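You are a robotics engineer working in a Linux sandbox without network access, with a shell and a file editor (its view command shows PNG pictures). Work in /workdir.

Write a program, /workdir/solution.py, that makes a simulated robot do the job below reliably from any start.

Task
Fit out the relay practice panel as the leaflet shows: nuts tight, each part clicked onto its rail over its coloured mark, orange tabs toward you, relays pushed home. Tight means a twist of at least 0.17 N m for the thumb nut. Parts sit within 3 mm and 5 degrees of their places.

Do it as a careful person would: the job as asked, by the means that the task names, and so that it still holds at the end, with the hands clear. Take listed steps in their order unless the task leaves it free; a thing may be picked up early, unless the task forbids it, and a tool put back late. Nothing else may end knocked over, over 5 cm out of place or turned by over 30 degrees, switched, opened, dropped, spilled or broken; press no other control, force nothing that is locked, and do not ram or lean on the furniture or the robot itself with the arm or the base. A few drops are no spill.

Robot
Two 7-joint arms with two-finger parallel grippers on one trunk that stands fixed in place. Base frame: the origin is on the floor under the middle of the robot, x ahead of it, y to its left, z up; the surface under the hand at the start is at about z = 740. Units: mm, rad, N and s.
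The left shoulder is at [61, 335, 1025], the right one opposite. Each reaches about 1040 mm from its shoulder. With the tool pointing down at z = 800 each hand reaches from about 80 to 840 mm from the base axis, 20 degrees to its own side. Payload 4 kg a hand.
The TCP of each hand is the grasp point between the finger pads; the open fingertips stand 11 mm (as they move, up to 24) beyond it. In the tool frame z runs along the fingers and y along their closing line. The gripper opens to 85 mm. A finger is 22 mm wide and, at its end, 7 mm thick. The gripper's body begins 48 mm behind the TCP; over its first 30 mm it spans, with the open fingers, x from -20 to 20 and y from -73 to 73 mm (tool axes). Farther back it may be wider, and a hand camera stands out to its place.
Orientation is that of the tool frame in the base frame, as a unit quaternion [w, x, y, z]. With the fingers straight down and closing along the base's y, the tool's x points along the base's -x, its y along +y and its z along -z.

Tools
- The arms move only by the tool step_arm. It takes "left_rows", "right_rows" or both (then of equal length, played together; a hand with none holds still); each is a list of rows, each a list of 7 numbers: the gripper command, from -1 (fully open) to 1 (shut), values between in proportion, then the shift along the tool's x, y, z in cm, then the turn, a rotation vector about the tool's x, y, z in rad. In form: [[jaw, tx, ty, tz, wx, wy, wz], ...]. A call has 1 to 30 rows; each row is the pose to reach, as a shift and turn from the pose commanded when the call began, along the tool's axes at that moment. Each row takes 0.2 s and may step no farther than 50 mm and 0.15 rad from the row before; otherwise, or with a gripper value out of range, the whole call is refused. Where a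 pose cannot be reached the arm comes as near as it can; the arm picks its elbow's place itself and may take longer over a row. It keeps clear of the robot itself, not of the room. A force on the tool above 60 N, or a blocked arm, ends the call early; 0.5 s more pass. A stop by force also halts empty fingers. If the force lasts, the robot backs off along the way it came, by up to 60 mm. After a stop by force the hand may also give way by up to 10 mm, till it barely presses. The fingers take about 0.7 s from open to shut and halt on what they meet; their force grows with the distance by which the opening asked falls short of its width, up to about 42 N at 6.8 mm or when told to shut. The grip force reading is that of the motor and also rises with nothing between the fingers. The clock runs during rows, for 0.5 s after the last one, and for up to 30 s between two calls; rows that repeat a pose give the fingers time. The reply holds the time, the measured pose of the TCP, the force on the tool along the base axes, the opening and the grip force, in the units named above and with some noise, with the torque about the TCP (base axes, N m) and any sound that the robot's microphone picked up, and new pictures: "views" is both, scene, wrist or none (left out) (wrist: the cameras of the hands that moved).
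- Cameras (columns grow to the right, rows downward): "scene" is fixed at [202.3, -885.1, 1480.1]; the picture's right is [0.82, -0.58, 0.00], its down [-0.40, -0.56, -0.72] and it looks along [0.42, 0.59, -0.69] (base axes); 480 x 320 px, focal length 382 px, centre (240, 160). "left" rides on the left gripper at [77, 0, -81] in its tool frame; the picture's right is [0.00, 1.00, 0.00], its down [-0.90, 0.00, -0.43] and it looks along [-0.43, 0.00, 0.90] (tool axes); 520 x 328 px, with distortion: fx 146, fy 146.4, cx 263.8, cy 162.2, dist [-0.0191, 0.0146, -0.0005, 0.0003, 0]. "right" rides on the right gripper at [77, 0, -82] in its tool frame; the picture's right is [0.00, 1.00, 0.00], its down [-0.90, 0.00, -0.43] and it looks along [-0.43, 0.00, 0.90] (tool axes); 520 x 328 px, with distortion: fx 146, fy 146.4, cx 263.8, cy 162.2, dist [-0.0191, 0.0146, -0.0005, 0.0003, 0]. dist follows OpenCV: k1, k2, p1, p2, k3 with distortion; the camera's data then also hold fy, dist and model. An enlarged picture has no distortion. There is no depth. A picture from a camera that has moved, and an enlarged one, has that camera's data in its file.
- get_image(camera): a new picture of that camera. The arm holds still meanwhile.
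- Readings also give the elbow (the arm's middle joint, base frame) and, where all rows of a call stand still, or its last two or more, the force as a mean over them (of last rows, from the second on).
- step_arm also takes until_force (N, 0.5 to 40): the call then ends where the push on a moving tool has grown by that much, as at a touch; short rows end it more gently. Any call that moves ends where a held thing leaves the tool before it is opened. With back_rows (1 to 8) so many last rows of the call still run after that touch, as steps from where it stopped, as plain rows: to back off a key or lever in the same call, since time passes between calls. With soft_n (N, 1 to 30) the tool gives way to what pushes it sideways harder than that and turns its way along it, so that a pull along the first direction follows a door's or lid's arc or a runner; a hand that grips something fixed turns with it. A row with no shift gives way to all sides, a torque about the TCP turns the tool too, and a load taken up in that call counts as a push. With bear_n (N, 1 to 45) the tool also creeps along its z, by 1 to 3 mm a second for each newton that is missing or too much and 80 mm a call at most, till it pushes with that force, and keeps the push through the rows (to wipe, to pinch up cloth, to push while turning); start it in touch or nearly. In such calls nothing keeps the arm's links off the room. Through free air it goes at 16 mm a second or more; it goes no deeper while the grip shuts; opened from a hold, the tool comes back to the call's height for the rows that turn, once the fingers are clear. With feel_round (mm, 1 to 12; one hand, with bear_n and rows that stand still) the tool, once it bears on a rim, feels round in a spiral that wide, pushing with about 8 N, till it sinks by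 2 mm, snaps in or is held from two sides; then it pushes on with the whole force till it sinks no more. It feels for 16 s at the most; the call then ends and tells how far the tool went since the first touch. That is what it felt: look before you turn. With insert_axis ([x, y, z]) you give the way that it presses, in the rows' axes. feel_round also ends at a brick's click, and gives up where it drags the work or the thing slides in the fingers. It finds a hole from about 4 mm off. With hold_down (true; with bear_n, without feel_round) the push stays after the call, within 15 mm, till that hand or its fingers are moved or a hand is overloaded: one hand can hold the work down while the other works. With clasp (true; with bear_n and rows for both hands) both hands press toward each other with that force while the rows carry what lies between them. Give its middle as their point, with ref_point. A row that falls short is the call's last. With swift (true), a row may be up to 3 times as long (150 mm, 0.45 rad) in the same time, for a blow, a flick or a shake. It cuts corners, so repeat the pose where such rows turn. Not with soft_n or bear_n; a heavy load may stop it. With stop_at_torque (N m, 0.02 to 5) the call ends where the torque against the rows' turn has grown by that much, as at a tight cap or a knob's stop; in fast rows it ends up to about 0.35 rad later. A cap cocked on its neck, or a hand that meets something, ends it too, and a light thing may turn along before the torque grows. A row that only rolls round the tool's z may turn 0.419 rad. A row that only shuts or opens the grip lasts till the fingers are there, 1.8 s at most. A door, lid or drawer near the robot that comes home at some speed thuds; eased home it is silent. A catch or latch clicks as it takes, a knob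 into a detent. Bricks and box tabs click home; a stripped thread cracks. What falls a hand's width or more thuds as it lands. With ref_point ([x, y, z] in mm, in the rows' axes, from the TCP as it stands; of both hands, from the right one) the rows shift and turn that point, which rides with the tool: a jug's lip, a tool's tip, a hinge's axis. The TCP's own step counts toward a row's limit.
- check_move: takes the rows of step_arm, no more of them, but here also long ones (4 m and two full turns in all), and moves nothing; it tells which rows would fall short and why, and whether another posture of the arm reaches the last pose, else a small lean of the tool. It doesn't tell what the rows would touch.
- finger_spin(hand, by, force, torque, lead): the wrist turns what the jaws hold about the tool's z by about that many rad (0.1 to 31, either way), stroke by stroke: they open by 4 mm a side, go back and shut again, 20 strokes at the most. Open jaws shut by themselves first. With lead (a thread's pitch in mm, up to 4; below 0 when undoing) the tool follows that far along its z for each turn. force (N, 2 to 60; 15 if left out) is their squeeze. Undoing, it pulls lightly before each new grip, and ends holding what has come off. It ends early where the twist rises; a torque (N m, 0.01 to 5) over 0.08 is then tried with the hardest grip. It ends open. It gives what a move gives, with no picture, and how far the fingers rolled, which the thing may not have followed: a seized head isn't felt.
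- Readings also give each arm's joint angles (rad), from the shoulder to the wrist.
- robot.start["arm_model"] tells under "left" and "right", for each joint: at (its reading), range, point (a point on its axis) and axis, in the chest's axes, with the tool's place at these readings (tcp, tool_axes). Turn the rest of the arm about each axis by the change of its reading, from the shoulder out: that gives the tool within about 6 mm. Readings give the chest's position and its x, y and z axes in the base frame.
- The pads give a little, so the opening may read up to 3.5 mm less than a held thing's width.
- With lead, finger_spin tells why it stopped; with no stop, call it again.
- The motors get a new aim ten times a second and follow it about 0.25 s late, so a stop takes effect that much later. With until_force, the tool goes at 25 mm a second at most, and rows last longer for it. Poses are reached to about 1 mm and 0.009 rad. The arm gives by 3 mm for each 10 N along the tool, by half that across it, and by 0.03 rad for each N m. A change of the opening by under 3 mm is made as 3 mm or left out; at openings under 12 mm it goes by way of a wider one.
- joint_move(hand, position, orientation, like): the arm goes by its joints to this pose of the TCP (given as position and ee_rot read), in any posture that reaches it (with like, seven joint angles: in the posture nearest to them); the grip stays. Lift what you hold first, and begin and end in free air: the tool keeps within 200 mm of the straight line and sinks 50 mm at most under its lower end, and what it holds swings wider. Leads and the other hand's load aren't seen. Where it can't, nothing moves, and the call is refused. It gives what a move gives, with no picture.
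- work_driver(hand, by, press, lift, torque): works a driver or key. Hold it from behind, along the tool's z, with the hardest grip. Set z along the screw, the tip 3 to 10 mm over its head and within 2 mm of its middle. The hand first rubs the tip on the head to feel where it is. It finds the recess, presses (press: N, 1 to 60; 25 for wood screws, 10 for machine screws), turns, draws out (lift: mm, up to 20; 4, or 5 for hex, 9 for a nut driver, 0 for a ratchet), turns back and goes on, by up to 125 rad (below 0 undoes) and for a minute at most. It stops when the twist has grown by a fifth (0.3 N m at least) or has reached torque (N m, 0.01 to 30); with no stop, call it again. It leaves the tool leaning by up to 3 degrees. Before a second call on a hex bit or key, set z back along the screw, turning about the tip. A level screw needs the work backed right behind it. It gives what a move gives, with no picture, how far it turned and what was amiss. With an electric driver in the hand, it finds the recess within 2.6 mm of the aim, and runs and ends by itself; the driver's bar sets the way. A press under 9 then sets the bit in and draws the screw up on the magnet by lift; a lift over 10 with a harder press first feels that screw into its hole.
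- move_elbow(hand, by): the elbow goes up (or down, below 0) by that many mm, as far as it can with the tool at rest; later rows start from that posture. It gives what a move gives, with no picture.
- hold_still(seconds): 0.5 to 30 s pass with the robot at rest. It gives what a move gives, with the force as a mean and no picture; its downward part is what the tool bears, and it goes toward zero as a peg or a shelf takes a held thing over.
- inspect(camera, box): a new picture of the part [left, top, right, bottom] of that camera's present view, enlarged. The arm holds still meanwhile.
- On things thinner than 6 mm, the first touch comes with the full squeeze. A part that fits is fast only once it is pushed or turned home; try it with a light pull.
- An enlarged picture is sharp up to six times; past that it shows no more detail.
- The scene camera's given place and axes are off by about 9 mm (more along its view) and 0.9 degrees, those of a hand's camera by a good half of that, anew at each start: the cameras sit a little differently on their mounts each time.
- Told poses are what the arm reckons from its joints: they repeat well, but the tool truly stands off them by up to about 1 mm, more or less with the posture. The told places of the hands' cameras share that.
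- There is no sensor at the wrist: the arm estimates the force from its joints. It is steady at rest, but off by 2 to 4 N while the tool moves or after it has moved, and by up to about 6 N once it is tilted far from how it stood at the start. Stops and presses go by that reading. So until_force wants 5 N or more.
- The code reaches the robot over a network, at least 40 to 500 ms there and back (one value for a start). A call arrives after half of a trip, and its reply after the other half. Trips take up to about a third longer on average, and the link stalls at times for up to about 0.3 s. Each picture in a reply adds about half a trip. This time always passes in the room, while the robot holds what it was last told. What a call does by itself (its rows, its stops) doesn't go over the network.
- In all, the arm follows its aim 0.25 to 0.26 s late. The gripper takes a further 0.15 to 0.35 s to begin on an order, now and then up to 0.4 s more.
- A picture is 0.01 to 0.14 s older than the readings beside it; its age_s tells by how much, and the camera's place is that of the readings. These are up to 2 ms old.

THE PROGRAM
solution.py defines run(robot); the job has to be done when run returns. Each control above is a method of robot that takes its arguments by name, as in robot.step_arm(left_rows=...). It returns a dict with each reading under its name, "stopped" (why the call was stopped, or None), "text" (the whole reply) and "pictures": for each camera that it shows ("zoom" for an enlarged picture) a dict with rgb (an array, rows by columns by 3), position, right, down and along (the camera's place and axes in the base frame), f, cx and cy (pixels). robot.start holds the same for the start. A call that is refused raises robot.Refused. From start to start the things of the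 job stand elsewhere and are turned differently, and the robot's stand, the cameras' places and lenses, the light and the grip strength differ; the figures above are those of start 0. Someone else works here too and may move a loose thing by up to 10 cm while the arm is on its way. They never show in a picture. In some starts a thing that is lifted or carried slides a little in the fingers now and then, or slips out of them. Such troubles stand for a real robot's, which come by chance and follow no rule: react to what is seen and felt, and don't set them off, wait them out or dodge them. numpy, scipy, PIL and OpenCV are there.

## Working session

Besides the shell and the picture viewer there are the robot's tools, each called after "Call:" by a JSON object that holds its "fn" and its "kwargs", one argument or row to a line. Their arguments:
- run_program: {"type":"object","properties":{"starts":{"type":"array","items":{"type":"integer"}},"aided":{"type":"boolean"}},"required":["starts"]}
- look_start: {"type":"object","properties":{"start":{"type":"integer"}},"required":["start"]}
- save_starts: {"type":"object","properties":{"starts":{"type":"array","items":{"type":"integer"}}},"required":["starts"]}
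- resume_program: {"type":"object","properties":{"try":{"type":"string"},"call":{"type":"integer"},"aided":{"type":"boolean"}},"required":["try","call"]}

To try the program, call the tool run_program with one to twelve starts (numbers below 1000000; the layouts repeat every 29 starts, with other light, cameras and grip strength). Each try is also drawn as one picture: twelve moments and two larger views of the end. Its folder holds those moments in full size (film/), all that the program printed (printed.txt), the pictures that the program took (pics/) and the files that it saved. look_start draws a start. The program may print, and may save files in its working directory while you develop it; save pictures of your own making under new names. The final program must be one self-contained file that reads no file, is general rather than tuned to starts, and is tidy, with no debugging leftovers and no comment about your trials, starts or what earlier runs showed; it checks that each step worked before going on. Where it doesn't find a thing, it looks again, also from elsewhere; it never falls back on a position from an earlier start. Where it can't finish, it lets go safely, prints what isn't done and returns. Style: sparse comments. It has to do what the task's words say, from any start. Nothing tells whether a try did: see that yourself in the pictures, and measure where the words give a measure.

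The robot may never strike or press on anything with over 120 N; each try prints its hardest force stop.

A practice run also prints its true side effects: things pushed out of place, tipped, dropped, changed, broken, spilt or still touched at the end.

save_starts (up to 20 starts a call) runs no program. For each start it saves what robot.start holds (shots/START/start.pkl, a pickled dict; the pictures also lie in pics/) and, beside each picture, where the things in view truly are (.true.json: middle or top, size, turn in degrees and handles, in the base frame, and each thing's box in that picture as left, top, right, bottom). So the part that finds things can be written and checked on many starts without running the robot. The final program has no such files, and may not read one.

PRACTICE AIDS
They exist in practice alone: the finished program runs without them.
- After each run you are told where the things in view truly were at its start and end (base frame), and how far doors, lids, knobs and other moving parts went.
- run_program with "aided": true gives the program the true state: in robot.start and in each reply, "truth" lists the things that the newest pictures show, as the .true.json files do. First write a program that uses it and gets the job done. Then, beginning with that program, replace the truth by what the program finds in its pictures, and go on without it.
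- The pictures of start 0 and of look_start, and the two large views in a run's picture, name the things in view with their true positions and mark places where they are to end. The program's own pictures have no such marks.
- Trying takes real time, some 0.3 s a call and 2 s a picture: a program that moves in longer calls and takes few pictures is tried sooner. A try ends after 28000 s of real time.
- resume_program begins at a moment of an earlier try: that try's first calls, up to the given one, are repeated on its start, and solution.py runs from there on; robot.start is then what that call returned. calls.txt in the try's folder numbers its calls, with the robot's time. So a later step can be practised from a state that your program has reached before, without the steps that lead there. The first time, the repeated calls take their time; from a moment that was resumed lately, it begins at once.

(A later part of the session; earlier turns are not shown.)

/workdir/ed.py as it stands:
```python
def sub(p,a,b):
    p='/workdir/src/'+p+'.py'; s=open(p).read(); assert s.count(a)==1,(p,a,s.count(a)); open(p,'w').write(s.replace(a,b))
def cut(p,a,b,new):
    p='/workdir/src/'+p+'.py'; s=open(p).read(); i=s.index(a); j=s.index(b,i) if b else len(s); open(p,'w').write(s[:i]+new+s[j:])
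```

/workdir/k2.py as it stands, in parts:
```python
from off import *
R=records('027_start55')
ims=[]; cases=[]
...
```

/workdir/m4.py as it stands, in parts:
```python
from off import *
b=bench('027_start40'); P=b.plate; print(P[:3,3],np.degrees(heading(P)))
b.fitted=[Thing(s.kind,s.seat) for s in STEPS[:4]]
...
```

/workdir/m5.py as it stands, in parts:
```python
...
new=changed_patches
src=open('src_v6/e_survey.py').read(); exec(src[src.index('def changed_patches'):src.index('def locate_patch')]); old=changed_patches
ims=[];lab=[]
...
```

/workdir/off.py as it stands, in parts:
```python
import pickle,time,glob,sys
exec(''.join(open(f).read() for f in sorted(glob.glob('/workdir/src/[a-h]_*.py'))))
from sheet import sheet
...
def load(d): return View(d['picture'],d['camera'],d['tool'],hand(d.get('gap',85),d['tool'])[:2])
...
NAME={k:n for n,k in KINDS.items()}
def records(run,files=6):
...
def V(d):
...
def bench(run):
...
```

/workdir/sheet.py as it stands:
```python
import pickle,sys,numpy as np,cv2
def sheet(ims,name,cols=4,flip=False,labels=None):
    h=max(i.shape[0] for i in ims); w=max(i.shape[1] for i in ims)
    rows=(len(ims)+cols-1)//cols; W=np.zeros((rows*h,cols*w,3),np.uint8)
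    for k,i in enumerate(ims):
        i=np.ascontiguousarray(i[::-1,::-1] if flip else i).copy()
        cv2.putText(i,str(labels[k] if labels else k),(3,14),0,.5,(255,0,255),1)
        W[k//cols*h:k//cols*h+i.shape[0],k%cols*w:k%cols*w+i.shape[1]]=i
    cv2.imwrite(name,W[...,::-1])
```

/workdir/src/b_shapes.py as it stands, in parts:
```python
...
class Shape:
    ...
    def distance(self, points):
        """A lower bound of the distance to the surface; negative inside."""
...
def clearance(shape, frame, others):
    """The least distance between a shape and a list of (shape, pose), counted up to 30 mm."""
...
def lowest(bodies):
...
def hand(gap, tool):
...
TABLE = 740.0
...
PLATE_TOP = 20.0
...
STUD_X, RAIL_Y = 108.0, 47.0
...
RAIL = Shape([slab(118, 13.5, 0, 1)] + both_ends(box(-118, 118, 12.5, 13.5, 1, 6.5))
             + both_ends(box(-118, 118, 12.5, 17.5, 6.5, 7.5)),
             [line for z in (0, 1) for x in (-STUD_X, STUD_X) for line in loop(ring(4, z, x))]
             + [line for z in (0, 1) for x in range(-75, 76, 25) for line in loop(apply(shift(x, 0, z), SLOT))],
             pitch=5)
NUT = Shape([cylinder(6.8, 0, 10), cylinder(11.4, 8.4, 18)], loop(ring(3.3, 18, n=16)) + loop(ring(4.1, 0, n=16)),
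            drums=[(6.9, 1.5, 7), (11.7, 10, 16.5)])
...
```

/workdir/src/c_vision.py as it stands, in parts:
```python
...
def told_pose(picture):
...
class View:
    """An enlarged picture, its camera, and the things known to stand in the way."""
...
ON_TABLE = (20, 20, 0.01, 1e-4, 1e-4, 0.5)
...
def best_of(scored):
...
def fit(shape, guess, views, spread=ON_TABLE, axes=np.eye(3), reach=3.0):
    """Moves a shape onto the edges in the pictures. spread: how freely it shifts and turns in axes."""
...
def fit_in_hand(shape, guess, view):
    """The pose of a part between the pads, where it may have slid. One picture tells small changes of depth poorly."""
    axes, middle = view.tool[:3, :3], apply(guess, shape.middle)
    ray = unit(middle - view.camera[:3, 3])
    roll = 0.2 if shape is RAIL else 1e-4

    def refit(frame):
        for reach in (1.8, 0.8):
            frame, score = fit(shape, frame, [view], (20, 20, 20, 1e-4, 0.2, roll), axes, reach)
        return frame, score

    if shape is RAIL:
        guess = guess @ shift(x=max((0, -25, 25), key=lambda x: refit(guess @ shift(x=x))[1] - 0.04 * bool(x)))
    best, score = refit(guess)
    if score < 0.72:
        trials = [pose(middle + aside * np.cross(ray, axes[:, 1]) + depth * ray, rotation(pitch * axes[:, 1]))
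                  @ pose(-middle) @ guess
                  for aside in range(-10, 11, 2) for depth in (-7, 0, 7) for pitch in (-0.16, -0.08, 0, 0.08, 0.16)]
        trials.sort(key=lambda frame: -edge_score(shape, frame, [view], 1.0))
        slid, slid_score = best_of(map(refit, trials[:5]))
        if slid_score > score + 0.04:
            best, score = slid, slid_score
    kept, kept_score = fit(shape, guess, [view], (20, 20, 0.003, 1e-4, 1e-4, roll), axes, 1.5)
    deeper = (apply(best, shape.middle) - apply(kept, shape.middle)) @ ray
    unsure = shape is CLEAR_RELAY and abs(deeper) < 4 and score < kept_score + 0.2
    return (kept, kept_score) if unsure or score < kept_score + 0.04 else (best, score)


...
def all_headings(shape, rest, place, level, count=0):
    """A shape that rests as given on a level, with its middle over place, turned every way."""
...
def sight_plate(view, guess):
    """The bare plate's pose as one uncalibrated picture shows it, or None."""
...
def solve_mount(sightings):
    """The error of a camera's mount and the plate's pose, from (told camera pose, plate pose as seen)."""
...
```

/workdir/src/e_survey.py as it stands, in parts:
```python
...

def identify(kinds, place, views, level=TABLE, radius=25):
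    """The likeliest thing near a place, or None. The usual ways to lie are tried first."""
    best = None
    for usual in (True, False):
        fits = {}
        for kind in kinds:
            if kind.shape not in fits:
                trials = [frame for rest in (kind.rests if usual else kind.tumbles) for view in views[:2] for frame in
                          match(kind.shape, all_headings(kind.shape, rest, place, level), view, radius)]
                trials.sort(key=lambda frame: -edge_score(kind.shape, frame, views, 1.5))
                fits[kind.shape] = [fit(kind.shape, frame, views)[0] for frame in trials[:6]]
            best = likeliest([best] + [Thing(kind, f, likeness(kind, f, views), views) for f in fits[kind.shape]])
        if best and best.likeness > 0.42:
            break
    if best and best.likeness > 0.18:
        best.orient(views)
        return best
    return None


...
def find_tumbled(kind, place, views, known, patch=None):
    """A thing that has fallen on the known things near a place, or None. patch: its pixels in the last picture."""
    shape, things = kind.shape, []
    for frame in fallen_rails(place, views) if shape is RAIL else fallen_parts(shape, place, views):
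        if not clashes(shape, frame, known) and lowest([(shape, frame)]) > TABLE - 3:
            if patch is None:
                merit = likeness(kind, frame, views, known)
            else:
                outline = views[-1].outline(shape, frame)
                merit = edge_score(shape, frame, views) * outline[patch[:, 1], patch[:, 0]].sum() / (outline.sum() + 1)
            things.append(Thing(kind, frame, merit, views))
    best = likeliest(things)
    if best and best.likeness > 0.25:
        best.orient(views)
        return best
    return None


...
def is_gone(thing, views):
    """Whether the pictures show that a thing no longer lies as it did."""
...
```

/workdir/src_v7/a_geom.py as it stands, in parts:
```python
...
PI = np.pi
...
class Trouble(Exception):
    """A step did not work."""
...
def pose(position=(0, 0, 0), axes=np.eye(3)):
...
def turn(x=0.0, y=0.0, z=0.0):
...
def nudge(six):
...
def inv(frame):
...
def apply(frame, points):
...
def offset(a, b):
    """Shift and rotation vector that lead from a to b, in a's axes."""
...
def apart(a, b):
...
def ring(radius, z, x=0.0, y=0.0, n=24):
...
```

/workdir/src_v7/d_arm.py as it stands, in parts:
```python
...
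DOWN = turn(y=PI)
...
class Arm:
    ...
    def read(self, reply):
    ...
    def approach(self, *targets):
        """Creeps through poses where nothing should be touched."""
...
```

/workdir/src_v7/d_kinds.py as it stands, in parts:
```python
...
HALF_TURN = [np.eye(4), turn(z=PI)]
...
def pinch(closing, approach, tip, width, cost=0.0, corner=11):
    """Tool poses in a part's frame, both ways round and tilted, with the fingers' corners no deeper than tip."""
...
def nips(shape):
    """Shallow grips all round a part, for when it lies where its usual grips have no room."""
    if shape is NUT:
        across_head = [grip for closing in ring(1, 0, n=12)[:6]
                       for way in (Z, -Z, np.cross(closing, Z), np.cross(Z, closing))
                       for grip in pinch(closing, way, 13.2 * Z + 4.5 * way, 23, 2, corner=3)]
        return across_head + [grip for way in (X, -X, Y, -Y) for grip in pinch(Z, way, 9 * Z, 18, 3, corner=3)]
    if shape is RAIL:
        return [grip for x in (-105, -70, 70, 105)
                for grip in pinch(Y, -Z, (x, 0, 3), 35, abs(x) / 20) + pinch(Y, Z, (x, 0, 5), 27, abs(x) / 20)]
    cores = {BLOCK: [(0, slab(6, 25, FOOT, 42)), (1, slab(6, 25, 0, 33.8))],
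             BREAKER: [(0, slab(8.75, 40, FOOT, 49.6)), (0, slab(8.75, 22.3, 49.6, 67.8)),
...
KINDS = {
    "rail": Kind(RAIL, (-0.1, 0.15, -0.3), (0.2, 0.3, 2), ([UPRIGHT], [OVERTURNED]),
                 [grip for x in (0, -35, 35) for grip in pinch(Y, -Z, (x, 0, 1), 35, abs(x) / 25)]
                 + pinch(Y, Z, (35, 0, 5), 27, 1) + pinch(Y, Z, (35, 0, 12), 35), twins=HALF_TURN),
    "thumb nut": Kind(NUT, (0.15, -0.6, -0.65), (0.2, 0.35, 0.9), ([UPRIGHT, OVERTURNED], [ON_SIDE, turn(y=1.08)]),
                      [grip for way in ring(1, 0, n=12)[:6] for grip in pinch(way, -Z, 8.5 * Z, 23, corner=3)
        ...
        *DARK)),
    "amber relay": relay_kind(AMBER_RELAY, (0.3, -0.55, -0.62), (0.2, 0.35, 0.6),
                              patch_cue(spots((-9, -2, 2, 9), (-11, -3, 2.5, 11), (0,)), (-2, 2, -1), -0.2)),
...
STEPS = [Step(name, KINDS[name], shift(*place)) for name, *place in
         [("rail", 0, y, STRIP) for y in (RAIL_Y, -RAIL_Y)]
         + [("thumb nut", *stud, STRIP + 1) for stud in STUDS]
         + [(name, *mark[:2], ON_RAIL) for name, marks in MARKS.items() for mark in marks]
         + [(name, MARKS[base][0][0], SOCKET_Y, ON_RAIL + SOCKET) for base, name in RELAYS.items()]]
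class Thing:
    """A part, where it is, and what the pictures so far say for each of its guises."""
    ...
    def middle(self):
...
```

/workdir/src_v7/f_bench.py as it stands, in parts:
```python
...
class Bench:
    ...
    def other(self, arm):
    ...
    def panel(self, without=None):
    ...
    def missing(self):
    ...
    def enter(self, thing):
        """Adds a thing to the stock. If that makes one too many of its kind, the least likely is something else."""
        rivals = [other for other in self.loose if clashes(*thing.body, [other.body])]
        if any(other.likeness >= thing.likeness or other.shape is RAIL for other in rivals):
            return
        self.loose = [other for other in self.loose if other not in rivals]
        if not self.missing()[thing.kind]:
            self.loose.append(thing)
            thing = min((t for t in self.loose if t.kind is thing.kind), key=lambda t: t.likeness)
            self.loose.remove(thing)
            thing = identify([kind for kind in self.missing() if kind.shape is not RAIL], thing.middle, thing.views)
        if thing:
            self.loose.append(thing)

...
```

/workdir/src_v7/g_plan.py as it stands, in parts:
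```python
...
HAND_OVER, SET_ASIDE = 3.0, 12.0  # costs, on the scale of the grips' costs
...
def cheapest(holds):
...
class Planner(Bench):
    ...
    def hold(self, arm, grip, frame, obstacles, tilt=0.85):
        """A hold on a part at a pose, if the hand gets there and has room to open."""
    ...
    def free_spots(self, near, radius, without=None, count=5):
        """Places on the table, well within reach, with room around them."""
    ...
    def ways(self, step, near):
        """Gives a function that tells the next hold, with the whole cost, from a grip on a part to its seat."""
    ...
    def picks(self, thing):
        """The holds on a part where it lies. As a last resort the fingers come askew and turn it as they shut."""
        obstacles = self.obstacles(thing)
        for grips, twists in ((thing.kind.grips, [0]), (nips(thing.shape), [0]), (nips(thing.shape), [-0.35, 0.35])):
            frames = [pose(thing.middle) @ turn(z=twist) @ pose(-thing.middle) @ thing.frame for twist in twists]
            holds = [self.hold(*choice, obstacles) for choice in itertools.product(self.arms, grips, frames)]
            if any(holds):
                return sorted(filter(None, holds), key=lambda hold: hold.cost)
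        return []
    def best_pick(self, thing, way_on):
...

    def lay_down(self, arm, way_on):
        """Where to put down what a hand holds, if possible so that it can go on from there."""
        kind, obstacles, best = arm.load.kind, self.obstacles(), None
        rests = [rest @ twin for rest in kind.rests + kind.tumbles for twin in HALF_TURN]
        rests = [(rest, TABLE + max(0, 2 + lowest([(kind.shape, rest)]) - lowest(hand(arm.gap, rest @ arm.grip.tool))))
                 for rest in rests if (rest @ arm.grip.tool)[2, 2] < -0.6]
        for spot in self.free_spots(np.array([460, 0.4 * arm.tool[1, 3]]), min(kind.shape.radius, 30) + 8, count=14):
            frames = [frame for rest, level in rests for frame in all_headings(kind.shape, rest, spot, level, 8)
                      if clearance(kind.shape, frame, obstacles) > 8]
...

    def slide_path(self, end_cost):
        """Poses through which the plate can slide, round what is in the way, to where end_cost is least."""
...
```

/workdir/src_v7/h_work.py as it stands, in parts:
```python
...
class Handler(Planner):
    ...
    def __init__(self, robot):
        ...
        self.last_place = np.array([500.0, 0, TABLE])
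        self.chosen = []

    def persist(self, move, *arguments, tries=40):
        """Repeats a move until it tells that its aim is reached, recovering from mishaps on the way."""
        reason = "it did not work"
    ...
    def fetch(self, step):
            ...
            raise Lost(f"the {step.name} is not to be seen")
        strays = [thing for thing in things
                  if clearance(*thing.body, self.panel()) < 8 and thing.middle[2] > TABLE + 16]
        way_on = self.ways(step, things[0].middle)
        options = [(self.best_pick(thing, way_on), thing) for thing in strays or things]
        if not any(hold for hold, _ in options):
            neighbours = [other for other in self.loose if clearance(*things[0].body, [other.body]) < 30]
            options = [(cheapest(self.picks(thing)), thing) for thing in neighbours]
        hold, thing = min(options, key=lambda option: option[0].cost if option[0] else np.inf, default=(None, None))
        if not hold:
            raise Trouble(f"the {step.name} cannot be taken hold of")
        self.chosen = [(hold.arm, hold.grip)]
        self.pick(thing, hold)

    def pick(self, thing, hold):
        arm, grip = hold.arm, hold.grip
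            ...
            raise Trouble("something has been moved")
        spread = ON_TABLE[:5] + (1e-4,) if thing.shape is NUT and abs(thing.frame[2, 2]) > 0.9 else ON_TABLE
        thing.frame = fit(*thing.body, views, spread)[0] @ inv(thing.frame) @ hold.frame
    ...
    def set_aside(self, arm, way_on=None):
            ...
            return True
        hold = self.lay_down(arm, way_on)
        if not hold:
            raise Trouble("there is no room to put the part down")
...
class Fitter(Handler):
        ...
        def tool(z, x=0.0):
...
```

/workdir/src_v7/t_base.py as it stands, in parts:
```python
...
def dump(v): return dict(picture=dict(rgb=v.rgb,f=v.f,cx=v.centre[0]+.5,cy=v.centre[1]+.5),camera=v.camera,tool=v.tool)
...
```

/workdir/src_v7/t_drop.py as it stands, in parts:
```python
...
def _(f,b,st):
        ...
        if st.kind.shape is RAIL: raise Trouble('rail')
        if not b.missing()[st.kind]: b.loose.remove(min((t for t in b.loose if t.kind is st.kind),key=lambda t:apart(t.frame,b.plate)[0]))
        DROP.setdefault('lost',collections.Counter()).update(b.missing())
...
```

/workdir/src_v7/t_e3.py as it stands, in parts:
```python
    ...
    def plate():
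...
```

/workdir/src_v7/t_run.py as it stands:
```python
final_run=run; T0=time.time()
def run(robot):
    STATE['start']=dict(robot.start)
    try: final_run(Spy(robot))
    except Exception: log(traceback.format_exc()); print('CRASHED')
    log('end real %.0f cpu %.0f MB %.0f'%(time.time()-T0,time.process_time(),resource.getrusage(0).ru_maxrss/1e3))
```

```bash
cd /workdir && export OMP_NUM_THREADS=1 && cat > e.py <<'EOF'
from ed import *
sub('e_survey','''            things.append(Thing(kind, frame, merit, views))
''','''            # A nut's plain top suits a picture of its underside nearly as well.
            things.append(Thing(kind, frame, merit * (1 - 0.08 * frame[2, 2] * (shape is NUT)), views))
''')
cut('d_kinds','''        across_head = [''','''    if shape is RAIL:''','''        ways = [(closing, way) for closing in ring(1, 0, n=8)[:4] for way in (Z, -Z)] + [(Y, X)]
        return [grip for closing, way, z, width in [(*pair, 13.2, 23) for pair in ways] + [(Z, X, 9, 18)]
                for depth, side in itertools.product((4.5, 1.5), (0, -6, 6))
                for grip in pinch(closing, way, z * Z + depth * way + side * np.cross(way, closing), width,
                                  4 - depth / 2 + abs(side) / 8, corner=3)]
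''')
cut('g_plan','''        for grips, twists in ((thing''','''            holds = [self.hold(*choice''','''        twists = (0, 0.35, 0.7, 1.05) if thing.shape is NUT else (0, 0.35)
        for grips, twist in [(thing.kind.grips, 0)] + [(nips(thing.shape), twist) for twist in twists]:
            frames = [pose(thing.middle) @ turn(z=a) @ pose(-thing.middle) @ thing.frame for a in {twist, -twist}]
''')
sub('g_plan','''        rests = [rest @ twin for rest in kind.rests + kind.tumbles for twin in HALF_TURN]
        rests = [(rest, TABLE + max(0, 2 + lowest([(kind.shape, rest)]) - lowest(hand(arm.gap, rest @ arm.grip.tool))))
                 for rest in rests if (rest @ arm.grip.tool)[2, 2] < -0.6]
''','''        rests = [rest @ twin for rest in kind.rests + kind.tumbles for twin in HALF_TURN
                 if (rest @ twin @ arm.grip.tool)[2, 2] < -0.7] or [DOWN @ inv(arm.grip.tool)]
        rests = [(rest, TABLE + max(0, 2 + lowest([(kind.shape, rest)]) - lowest(hand(arm.gap, rest @ arm.grip.tool))))
                 for rest in rests]
''')
EOF
python3 e.py; cat > n7.py <<'EOF'
import sys
exec(open('off.py').read().replace('/workdir/src/','/workdir/'+sys.argv[1]+'/'))
rng=np.random.default_rng(1); C=collections.Counter()
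for run in ('033_start32','033_start60','033_start37'):
    b=bench(run); b.loose=[t for t in b.loose if t.shape is not RAIL]
    b.fitted=[Thing(s.kind,s.seat) for s in STEPS[:4]]
    k=0
    while k<30:
        tilt=rng.choice([0,1.08,1.08,PI/2,PI/2,PI]); rest=turn(z=rng.uniform(0,7))@turn(y=tilt)
        inrail=rng.random()<.3
        y=rng.choice([-1,1])*(RAIL_Y+(rng.uniform(-4,4) if inrail else rng.choice([-1,1])*rng.uniform(22,32)))
        f=all_headings(NUT,rest,apply(b.plate,(rng.uniform(-115,115),y,0)),b.plate[2,3]+4*inrail,1)[0]
        if clearance(NUT,f,b.panel())<-0.05: continue
        k+=1; f=pose(rng.normal(0,.5,3))@f
        t=Thing(KINDS['thumb nut'],f); t0=time.time(); h=b.picks(t)
        key=('in' if inrail else 'by',round(tilt,1),'%.2f w%d'%(apart(h[0].frame,f)[1],h[0].grip.width) if h else None); C[key]+=1
        if not h: print(key,apply(inv(b.plate),t.middle),b.plate[:3,:3].T@f[:3,2])
        else: C['room<1.5']+=h[0].room<1.5; C['t']=max(C['t'],time.time()-t0)
for k in sorted(C,key=str): print(k,C[k])
EOF
time python3 n7.py src
```

```text
('by', np.float64(0.0), '0.00 w23') 10
('by', np.float64(1.1), '0.00 w23') 18
('by', np.float64(1.1), '0.35 w23') 1
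('by', np.float64(1.6), '0.00 w14') 9
('by', np.float64(1.6), '0.00 w18') 11
('by', np.float64(1.6), '0.00 w23') 9
('by', np.float64(3.1), '0.00 w14') 5
('in', np.float64(0.0), '0.00 w23') 8
('in', np.float64(1.1), '0.00 w23') 8
('in', np.float64(1.6), '0.00 w14') 6
('in', np.float64(1.6), '0.00 w18') 2
('in', np.float64(1.6), '0.00 w23') 2
('in', np.float64(3.1), '0.00 w14') 1
room<1.5 27
t 6.558513879776001
real	2m13.538s
user	2m11.572s
sys	0m0.313s
```

```bash
cd /workdir && export OMP_NUM_THREADS=1 && cat > e.py <<'EOF'
from ed import *
cut('g_plan','    def lay_down(','    def slide_path','''    def lay_down(self, arm, way_on, rests):
        """Where to put down what a hand holds, if possible so that it can go on from there."""
        kind, obstacles, best = arm.load.kind, self.obstacles(), None
        rests = [(rest, TABLE + max(0, 2 + lowest([(kind.shape, rest)]) - lowest(hand(arm.gap, rest @ arm.grip.tool))))
                 for rest in rests if (rest @ arm.grip.tool)[2, 2] < -0.6]
        for spot in self.free_spots(np.array([460, 0.4 * arm.tool[1, 3]]), min(kind.shape.radius, 30) + 8, count=14):
            frames = [frame for rest, level in rests for frame in all_headings(kind.shape, rest, spot, level, 8)
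                      if clearance(kind.shape, frame, obstacles) > 8]
            hold = cheapest(self.hold(arm, arm.grip, frame, obstacles, 0.95) for frame in frames)
            if hold:
                again = way_on and self.best_pick(Thing(kind, hold.frame), way_on)
                best = cheapest([best, hold._replace(cost=again.cost if again else SET_ASIDE)])
                if best.cost < SET_ASIDE or not way_on:
                    break
        return best

''')
sub('h_work','''        hold = self.lay_down(arm, way_on)
''','''        steady = [rest @ twin for rest in arm.load.kind.rests + arm.load.kind.tumbles for twin in HALF_TURN]
        hold = self.lay_down(arm, way_on, steady) or self.lay_down(arm, None, [DOWN @ inv(arm.grip.tool)])
''')
cut('h_work','''        strays = [thing for''','''        self.chosen = [(hold.arm, hold.grip)]
        self.pick''','''        strays = [thing for thing in things
                  if clearance(*thing.body, self.panel()) < 8 and thing.middle[2] > TABLE + 16]
        wanted = (strays or things)[0]
        way_on = self.ways(step, wanted.middle)
        options = [(self.best_pick(thing, way_on), thing) for thing in strays or things]
        if not any(hold for hold, _ in options):
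            neighbours = [other for other in self.loose if clearance(*wanted.body, [other.body]) < 30]
            options = [(cheapest(self.picks(thing)), thing) for thing in neighbours if thing is not wanted]
        hold, thing = min(options, key=lambda option: option[0].cost if option[0] else np.inf, default=(None, None))
        if not hold:
            self.loose.remove(wanted)
            self.last_place = wanted.middle
            raise Trouble(f"the {step.name} cannot be taken hold of")
''')
sub('h_work','''        spread = ON_TABLE[:5] + (1e-4,) if thing''','''        thing.in_doubt = apart(thing.frame, hold.frame)[1] > 0.1
        spread = ON_TABLE[:5] + (1e-4,) if thing''')
EOF
python3 e.py; sed -n '/^def is_gone/,$p' src/e_survey.py; grep -n "is_gone" src/*.py *.py | grep -v solution | cut -c1-120
```

```text
def is_gone(thing, views):
    """Whether the pictures show that a thing no longer lies as it did."""
    views = [view for view in best_views(views, thing.middle, thing.shape.radius)
             if view.shows(apply(thing.frame, thing.shape.skin)).mean() > 0.7]
    if not views or (here := fit(*thing.body, views, reach=2)[1]) > 0.5:
        return False
    trials = match(thing.shape, all_headings(*thing.body, thing.middle, lowest([thing.body])), views[0], 22)
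    return here < 0.18 or max(fit(thing.shape, frame, views)[1] for frame in trials) > 1.25 * here + 0.05
src/e_survey.py:241:def is_gone(thing, views):
src/f_bench.py:161:        self.loose = [thing for thing in self.loose if not is_gone(thing, views)]
src/h_work.py:79:        gone = [other for other in self.loose if is_gone(other, views)]
src/h_work.py:83:            gone = [thing] if is_gone(thing, views[1:]) else []
dry.py:19:fit=lambda s,g,*a,**k:(g,.7); fit_in_hand=lambda s,g,v:(g,.7); track_plate=lambda s,v,g:g; is_gone=lambda *a:F
```

```bash
cd /workdir && export OMP_NUM_THREADS=1 && cat > e.py <<'EOF'
from ed import *
cut('e_survey','''    return here < 0.18 or max(fit''',None,'''    frame, score = best_of(fit(thing.shape, trial, views) for trial in trials)
    if thing.shape.distance(apply(inv(thing.frame) @ frame, thing.shape.corners)).max() < 4:
        return max(here, score) < 0.18
    return here < 0.18 or score > 1.25 * here + 0.05
''')
sub('h_work','''        gone = [other for other in self.loose if is_gone(other, views)]
''','''        watched = self.loose if self.surprises < 3 else [thing]
        gone = [other for other in watched if is_gone(other, views)]
''')
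sub('h_work','''            self.chosen = []
            raise Trouble("something''','''            self.chosen = []
            self.surprises += 1
            raise Trouble("something''')
sub('h_work','''        self.chosen = []

    def persist''','''        self.chosen = []
        self.surprises = 0

    def persist''')
sub('h_work','''        self.loose.remove(thing)
        arm.approach(''','''        self.loose.remove(thing)
        self.surprises = 0
        arm.approach(''')
EOF
python3 e.py; cat > n8.py <<'EOF'
from off import *
import os,re
def sightings(run):
    b=bench(run); calls=[l.split()[-1] for l in open(f'runs/{run}/calls.txt') if l[0].isdigit()]
    nums=sorted(int(os.path.basename(f).split('_')[0]) for f in glob.glob(f'runs/{run}/pics/*_zoom.png')); ins=[i for i,c in enumerate(calls) if c=='inspect']
    c=[n for n,i in zip(nums,ins) if calls[i-1]=='hold_still' and i<82]
    if len(c)!=10: return None
    out={}
    for a,ns in ((b.arms[1],c[:5]),(b.arms[0],c[5:])):
        S=[]
        for n in ns:
            f=f'runs/{run}/pics/{n:03d}_zoom.json'; p=json.load(open(f)); p['rgb']=cv2.imread(f[:-4]+'png')[...,::-1].copy(); told=told_pose(p); tool=told@inv(a.mount)
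            x=sight_plate(View(p,told,tool,hand(85,tool)[:2]),b.plate)
            if x is not None: S.append((told,x))
        out[a.name]=(S,a.mount)
    return out
R={}
for d in sorted(glob.glob('runs/02[2478]_start*')+glob.glob('runs/033_start*')):
    try: R[d[5:]]=sightings(d[5:])
    except Exception as e: print(d,e)
pickle.dump(R,open('runs/sightings.pkl','wb')); print(len(R),sum(v is not None for v in R.values()))
EOF
time python3 n8.py
```

```text
runs/022_start1 list index out of range
runs/022_start12 list index out of range
runs/022_start13 list index out of range
runs/022_start14 list index out of range
runs/022_start16 list index out of range
runs/022_start17 list index out of range
runs/022_start18 list index out of range
runs/022_start2 list index out of range
36 25
real	0m21.122s
user	0m17.612s
sys	0m2.300s
```

```bash
cd /workdir && export OMP_NUM_THREADS=1 && cat > n9.py <<'EOF'
from off import *
R=pickle.load(open('runs/sightings.pkl','rb'))
def solve(sightings,w):
    first = sightings[0][1]
    def misses(x):
        P=first@nudge(x[6:])
        return np.concatenate([offset(P, camera @ nudge(x[:6]) @ inv(camera) @ plate)* (1, 1, 1, 200, 200, 200) for camera, plate in sightings]+ [x[:6] * (0.015, 0.015, 0.015, 8, 8, 8),[w*(P[2,3]-760)]*3])
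    r = least_squares(misses, np.zeros(12), loss="soft_l1", f_scale=0.3)
    return r.x[:6]*(1,1,1,57.3,57.3,57.3), (first @ nudge(r.x[6:]))[:3,3], r.fun[:-9].reshape(-1,6)
for run,arm in (('033_start43','left'),('033_start43','right'),('027_start54','left'),('028_start66','left')):
    if not R.get(run): print(run,None); continue
    S,m=R[run][arm]
    for w in (0,0.2,0.5):
        x,p,res=solve(S,w); print(run,arm,w,x,p,abs(res).max().round(2))
        if w==0 and run=='033_start43': print(res)
D=[]
for run in R:
    if R[run]:
        D.append([np.r_[(solve(R[run]['left'][0],w)[1]-solve(R[run]['right'][0],w)[1])] for w in (0,.2,.5)])
print(np.sqrt((np.array(D)**2).mean(0)))
EOF
python3 n9.py; grep "held" runs/028_start43/log.txt | head -3;  grep -A1 " take " runs/028_start43/log.txt | grep held | head -12; grep touch runs/028_start43/log.txt | head -8
```

```text
033_start43 left 0 [ 4.55  2.77 10.45 -0.49  0.19  0.03] [472.12  -6.32 757.59] 0.88
[[-0.02 -0.04 -0.1   0.04  0.06 -0.03]
 [-0.12 -0.07  0.28 -0.73  0.03 -0.37]
 [ 0.09  0.02 -0.11  0.62  0.88  0.32]
 [-0.06  0.14 -0.    0.04 -0.26 -0.07]
 [ 0.1  -0.03 -0.01 -0.08 -0.2   0.12]]
033_start43 left 0.2 [ 4.56  2.98 10.03 -0.49  0.19  0.03] [472.09  -6.29 758.07] 0.88
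033_start43 left 0.5 [ 4.54  3.55  8.79 -0.49  0.19  0.03] [472.08  -6.2  759.43] 0.95
033_start43 right 0 [-1.2  -2.29  4.8  -0.12 -0.21 -0.09] [470.29  -5.73 759.92] 0.42
[[-0.02 -0.05 -0.14 -0.06  0.07  0.  ]
 [-0.12  0.22 -0.23 -0.04  0.05  0.  ]
 [ 0.04 -0.29  0.09  0.   -0.42 -0.  ]
 [ 0.17 -0.02  0.08  0.09  0.1   0.04]
 [-0.06  0.1   0.18  0.    0.03 -0.04]]
033_start43 right 0.2 [-1.2  -2.28  4.78 -0.12 -0.21 -0.09] [470.29  -5.73 759.94] 0.42
033_start43 right 0.5 [-1.2  -2.26  4.75 -0.12 -0.21 -0.09] [470.28  -5.73 759.98] 0.42
027_start54 left 0 [-1.43  2.46  4.95  0.13  0.06  0.04] [444.77  14.84 758.65] 0.62
027_start54 left 0.2 [-1.42  2.59  4.7   0.13  0.06  0.04] [444.75  14.86 758.94] 0.62
027_start54 left 0.5 [-1.4   2.87  4.12  0.13  0.06  0.04] [444.72  14.9  759.59] 0.62
028_start66 left 0 [-0.63  2.24 -3.25 -0.12  0.59  0.22] [446.34 -75.33 761.21] 0.29
028_start66 left 0.2 [-0.64  2.09 -2.97 -0.12  0.59  0.22] [446.36 -75.36 760.88] 0.32
028_start66 left 0.5 [-0.67  1.82 -2.5  -0.12  0.59  0.22] [446.4  -75.38 760.32] 0.52
[[0.72 0.7  0.82]
 [0.71 0.69 0.63]
 [0.7  0.67 0.21]]
 164   245   held [-0.3  0.4  1.5 -0.  -0.4 -0.2] 0.62
 168   256   held [-0.   0.1  0.  -0.  -0.  -0.1] 0.62
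 172   260   held [ 0.   0.1  0.  -0.   0.  -0. ] 0.62
 164   245   held [-0.3  0.4  1.5 -0.  -0.4 -0.2] 0.62
 192   294   held [-0.7  0.4  1.7 -0.  -0.2 -0.1] 0.71
 221   354   held [-1.5  0.3  2.8 -0.   1.3  0. ] 0.70
 320   702   held [-1.1  0.3  2.1 -0.   0.5  0. ] 0.78
 383   954   held [-0.8  0.3  2.7  0.   0.8 -0. ] 0.78
 446  1243   held [-1.4  0.4  2.2 -0.   0.2  0. ] 0.74
 509  1517   held [-0.3  0.2  1.4  0.  -0.8 -0. ] 0.54
 540  1562   held [-1.9 -0.2  4.3 -0.  -0.9 -0. ] 0.67
 552  1582   held [ 3.9  0.2 -0.2 -0.  -0.2  0. ] 0.53
 586  1636   held [-0.4  0.3  0.  -0.   0.   0. ] 0.71
 598  1654   held [-0.9  0.2  3.4  0.   0.2 -0. ] 0.85
 634  1721   held [ 0.4  0.2  0.  -0.   0.   0. ] 0.72
 175   266   touch [ 0.2  0.4  0.6 -0.  -0.1 -0.4] F [-0.4 -0.5  0.3]
 203   315   touch [-0.5  0.4  0.7 -0.1  0.  -0.3] F [-1.  -0.6  0.5]
 231   366   touch [-0.2 -0.3  5.8 -0.2 -0.  -0. ] F [-1.3 -0.6  0.1]
 330   715   touch [-0.1 -0.   6.6 -0.2 -0.2  0.1] F [-0.4  0.9  0.2]
 393   967   touch [ 0.2 -0.3  5.9  0.1  0.2 -0. ] F [-0.8  0.7  0.3]
 457  1262   touch [ 0.   0.2  6.2  0.1 -0.3 -0.2] F [-0.2 -0.2  0.7]
 519  1531   touch [ 0.5  0.3  1.7 -0.1 -0.3  0.1] F [-0.7  0.2  0.7]
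 565  1604   touch [ 0.2  0.1  0.8  0.  -0.1 -0.1] F [-0.5 -1.   3.2]
```

```bash
cd /workdir && export OMP_NUM_THREADS=1 && cat > e.py <<'EOF'
from ed import *
cut('c_vision','''    def misses(x):
        return np.concatenate([offset(first''',None,'''    def misses(x):
        plate = first @ nudge(x[6:])
        return np.concatenate([offset(plate, camera @ nudge(x[:6]) @ inv(camera) @ seen) * (1, 1, 1, 200, 200, 200)
                               for camera, seen in sightings]
                              + [x[:6] * (0.015, 0.015, 0.015, 8, 8, 8), [1.3 * (plate[2, 3] - TABLE - PLATE_TOP)]])

    result = least_squares(misses, np.zeros(12), loss="soft_l1", f_scale=0.3)
    return nudge(result.x[:6]), first @ nudge(result.x[6:]), abs(result.fun[:-7]).max()
''')
sub('t_nuts','''        if not b.missing()[st.kind]: b.loose''','''        if any(a.load for a in b.arms): raise Trouble('still held')
        if not b.missing()[st.kind]: b.loose''')
EOF
python3 e.py; python3 - <<'EOF'
from off import *
R=pickle.load(open('runs/sightings.pkl','rb'))
o=np.array([(lambda r:(r[1][2,3],r[2]))(solve_mount(R[r][a][0])) for r in R if R[r] for a in R[r]]); print(np.percentile(o,[0,10,50,90,100],axis=0))
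EOF
cat > n10.py <<'EOF'
import sys
exec(open('off.py').read().replace('/workdir/src/','/workdir/'+sys.argv[1]+'/'))
H=[];I=[]
for run in ('028_start30','028_start31','028_start41','028_start56','028_start57','028_start66','027_start40','027_start55','033_start49','033_start37'):
    for t,d in records(run,20):
        if t=='held' and d['shape']=='NUT':
            v=V(d['views'][0]); x,s=fit_in_hand(NUT,d['guess'],v); R=v.tool[:3,:3].T
            H.append((run,v.n,R@(apply(x,NUT.middle)-apply(d['guess'],NUT.middle)),R@(apply(x,NUT.middle)-apply(d['frame'],NUT.middle)),np.degrees(np.arccos(min(1,x[:3,2]@d['frame'][:3,2]))),s,v.gap))
        if t=='identify' and d['name'] in('thumb nut','amber relay') and run[:3]!='033':
            vs=[V(x) for x in d['views']]; th=identify([KINDS['thumb nut'],KINDS['amber relay']],d['place'],vs,radius=32)
            I.append((run,vs[1].n,d['name'],th and NAME[th.kind],th and np.linalg.norm(th.middle-apply(d['frame'],th.shape.middle)),th and th.likeness,th and th.frame[2,2]-d['frame'][2,2]))
print(len(H),np.percentile([h[5] for h in H],[0,10,50,90]),np.median([abs(h[3]) for h in H],0))
for h in H:
    if np.linalg.norm(h[3])>0.8 or h[4]>2.5: print(*h)
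print(len(I),np.percentile([i[5] for i in I if i[3]=='thumb nut'],[0,10,50,90]))
for i in I:
    if i[2]!=i[3] or i[4]>0.7 or abs(i[6])>.1: print(*i)
EOF
time python3 n10.py src
```

```text
[[759.67   0.23]
 [759.95   0.35]
 [760.01   0.43]
 [760.07   0.61]
 [760.17   1.07]]
216 [0.33 0.6  0.72 0.83] [0.02 0.02 0.  ]
028_start30 282 [-0.48 -0.28  1.32] [-0.91 -0.13  1.32] 1.2515241263590164 0.7578196162328894 23.6
028_start30 289 [-0.78 -0.11  1.14] [-0.79 -0.18  1.14] 1.4282209120285894 0.6327154416970295 23.6
028_start30 426 [-0.48 -0.14  0.86] [-0.58 -0.07  0.86] 1.3048711260572832 0.7968560388004804 22.3
028_start41 290 [-1.19  0.05  1.76] [-1.24  0.04  1.76] 1.1730074598457803 0.5827913044086097 22.4
028_start57 298 [-0.01  0.14 -0.  ] [-0.7   0.05  1.02] 0.4446062988391152 0.5571076011967294 24.0
028_start66 226 [-0.49 -0.02  0.76] [-0.5  -0.01  0.76] 0.9436077958651083 0.8088864513052482 22.4
028_start66 230 [-0.61 -0.02  0.91] [-0.63 -0.02  0.91] 1.1188919654543747 0.8103032671419337 22.4
028_start66 288 [-0.03 -0.28 -0.  ] [-1.    0.04  1.44] 0.4496631267401389 0.6534273763085011 23.6
028_start66 381 [ 0.24 -0.3  -0.63] [ 0.59 -0.02 -0.63] 1.0119190821537145 0.653156107713412 22.0
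028_start66 451 [ 0.49 -0.02 -0.62] [ 0.54 -0.18 -0.62] 1.7315656960019958 0.6634358883754882 23.6
033_start49 256 [-0.6  -0.15  0.  ] [ 6.36 -0.75  8.58] 8.149069979076955 0.7084163309361748 24.0
033_start49 392 [-0.94  0.05  1.3 ] [-0.77  0.04  1.3 ] 0.8048050968386191 0.9164286764667781 23.7
033_start49 490 [-1.99 -0.02  2.  ] [-1.24  0.12  2.  ] 0.4387012285706317 0.921237333679419 22.5
033_start49 765 [ 0.01 -0.08 -0.  ] [-0.83 -0.01  1.22] 0.44052099398226785 0.8475341594148434 13.2
033_start49 804 [ 0.45  0.06 -0.  ] [-1.31  0.07  1.55] 3.169936185051637 0.7063107386401166 21.9
033_start49 927 [-0.06 -0.1  -0.  ] [-2.07  0.01  3.36] 0.501353218863176 0.7670240867025238 21.9
033_start49 960 [3.79 0.21 4.27] [4.91 0.68 5.55] 21.3570937275415 0.3334263301256426 24.3
033_start37 509 [-0.49 -0.2   0.84] [-0.55 -0.03  0.84] 1.5787751631482747 0.6650523971711543 22.0
033_start37 675 [ 0.06  0.11 -1.21] [ 0.69  0.   -1.21] 1.2916822677705353 0.8886934273887509 13.7
033_start37 753 [ 0.97 -0.47  0.  ] [-4.19  0.1   7.92] 6.366770461126312e-05 0.7049509133793377 17.9
033_start37 892 [0.15 0.09 0.95] [ 0.44  0.46 -0.59] 0.12162354429570751 0.4176530809205397 23.9
52 [0.37 0.44 0.55 0.62]
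027_start55 601 thumb nut thumb nut 2.5758651953834555 0.48689307094286 0.4713280501733923
027_start55 687 thumb nut thumb nut 3.092209540289924 0.5631080360080849 0.4713280119515424
027_start55 706 thumb nut thumb nut 2.7333614371366943 0.5791648994708735 0.4713280782963841
027_start55 731 thumb nut thumb nut 4.625201637657779 0.4787763551389336 1.9904750845241868e-08
027_start55 750 thumb nut thumb nut 4.194195772943714 0.4997356188485415 5.124886432723158e-08
027_start55 849 thumb nut thumb nut 4.420851939252712 0.4797736223977089 1.0000000232426536
real	0m59.725s
user	0m59.086s
sys	0m0.401s
```

```bash
cd /workdir && export OMP_NUM_THREADS=1 && cat > n11.py <<'EOF'
import sys
exec(open('off.py').read().replace('/workdir/src/','/workdir/'+sys.argv[1]+'/'))
H=[]
for run in sorted(glob.glob('runs/02[78]_start*')):
    last=0
    for t,d in records(run[5:],20):
        if t=='held' and d['shape']=='NUT':
            v=V(d['views'][0]); first=v.n>last+15; last=v.n
            if not first or v.gap<20 or d['guess'][2,2]<.9: continue
            x,s=fit_in_hand(NUT,d['guess'],v); R=v.tool[:3,:3].T
            f=x
            for r in (1.8,.8): f,_=fit(NUT,f,[v],(20,20,20,1e-4,.2,1e-4),R.T,r)
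            H.append(np.r_[R@(x-d['guess'])[:3,3],R@(f-d['guess'])[:3,3],s])
H=np.array(H); ok=abs(H[:,5])<2.3; print(len(H),ok.sum(),'mean',H[ok].mean(0),'rms',np.sqrt((H[ok]**2).mean(0)),'max',abs(H[ok]).max(0))
EOF
python3 n11.py src_v7 & python3 n11.py src > v/o2.txt; wait; cat v/o2.txt
```

```text
76 73 mean [-0.05 -0.04  0.15  0.03 -0.04  0.2   0.74] rms [0.44 0.23 0.57 0.56 0.22 0.81 0.74] max [1.39 0.52 2.24 2.23 0.51 2.25 0.88]
76 71 mean [-0.03 -0.06  0.18 -0.02 -0.06  0.38  0.72] rms [0.42 0.21 0.56 0.62 0.21 0.8  0.72] max [1.17 0.4  2.23 2.42 0.42 2.23 0.86]
```

```bash
cd /workdir && export OMP_NUM_THREADS=1 && (timeout 500 python3 dry.py runs/028_start30 | tail -3 & timeout 500 python3 dry.py runs/028_start78 | tail -3; wait); ./mk.sh src/t_log.py src/t_nuts.py src/t_run.py
```

```text
start30 40s 3300 rows ra:l1 thnu:l2 thnu:r2 thnu:l2 cibr:l0 eaba:l3 rebl:r4 grbl:r5 blbl:l4 nablba:r3 blba:r3 wiblba:r0 grba:r7 clre:r3 amre:r3 ti:r3Traceback (most recent call last):
  File "/workdir/dry.py", line 53, in <module>
    if any(t.kind is st.kind for t in b.loose): b.fit_part(st)
                                                ~~~~~~~~~~^^^^
  File "<string>", line 2009, in fit_part
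  File "<string>", line 1824, in persist
  File "<string>", line 2025, in advance
  File "<string>", line 1976, in set_aside
TypeError: lay() takes 3 positional arguments but 4 were given
```

```bash
cd /workdir && export OMP_NUM_THREADS=1 && grep -n "def lay" -A2 dry.py | cut -c1-200
```

```text
31:def lay(b,a,w):
32-    h=l_(b,a,w); OUT.append('ASIDE')
33-    if h: S['aside']=Thing(a.load.kind,h.frame)
```

```bash
cd /workdir && export OMP_NUM_THREADS=1 && sed -i 's/def lay(b,a,w):/def lay(b,a,*w):/; s/h=l_(b,a,w)/h=l_(b,a,*w)/' dry.py && timeout 500 python3 dry.py runs/028_start78 | tail -3
```

```text
start78 50s 3631 rows ra:l1 ra:r4 [slide 9/9 room 20] thnu:l4 thnu:l7 thnu:l2 cibr:l5 eaba:l3 rebl:r6 grbl:r4 grbl:r5 blbl:r6 nablba:l4 blba:r9 wiblba:r6 grba:r4 clre:r7 clre:r15 ASIDE clre:r6 amre:r6 ti:r5 [slide 42/42 room 6]
```

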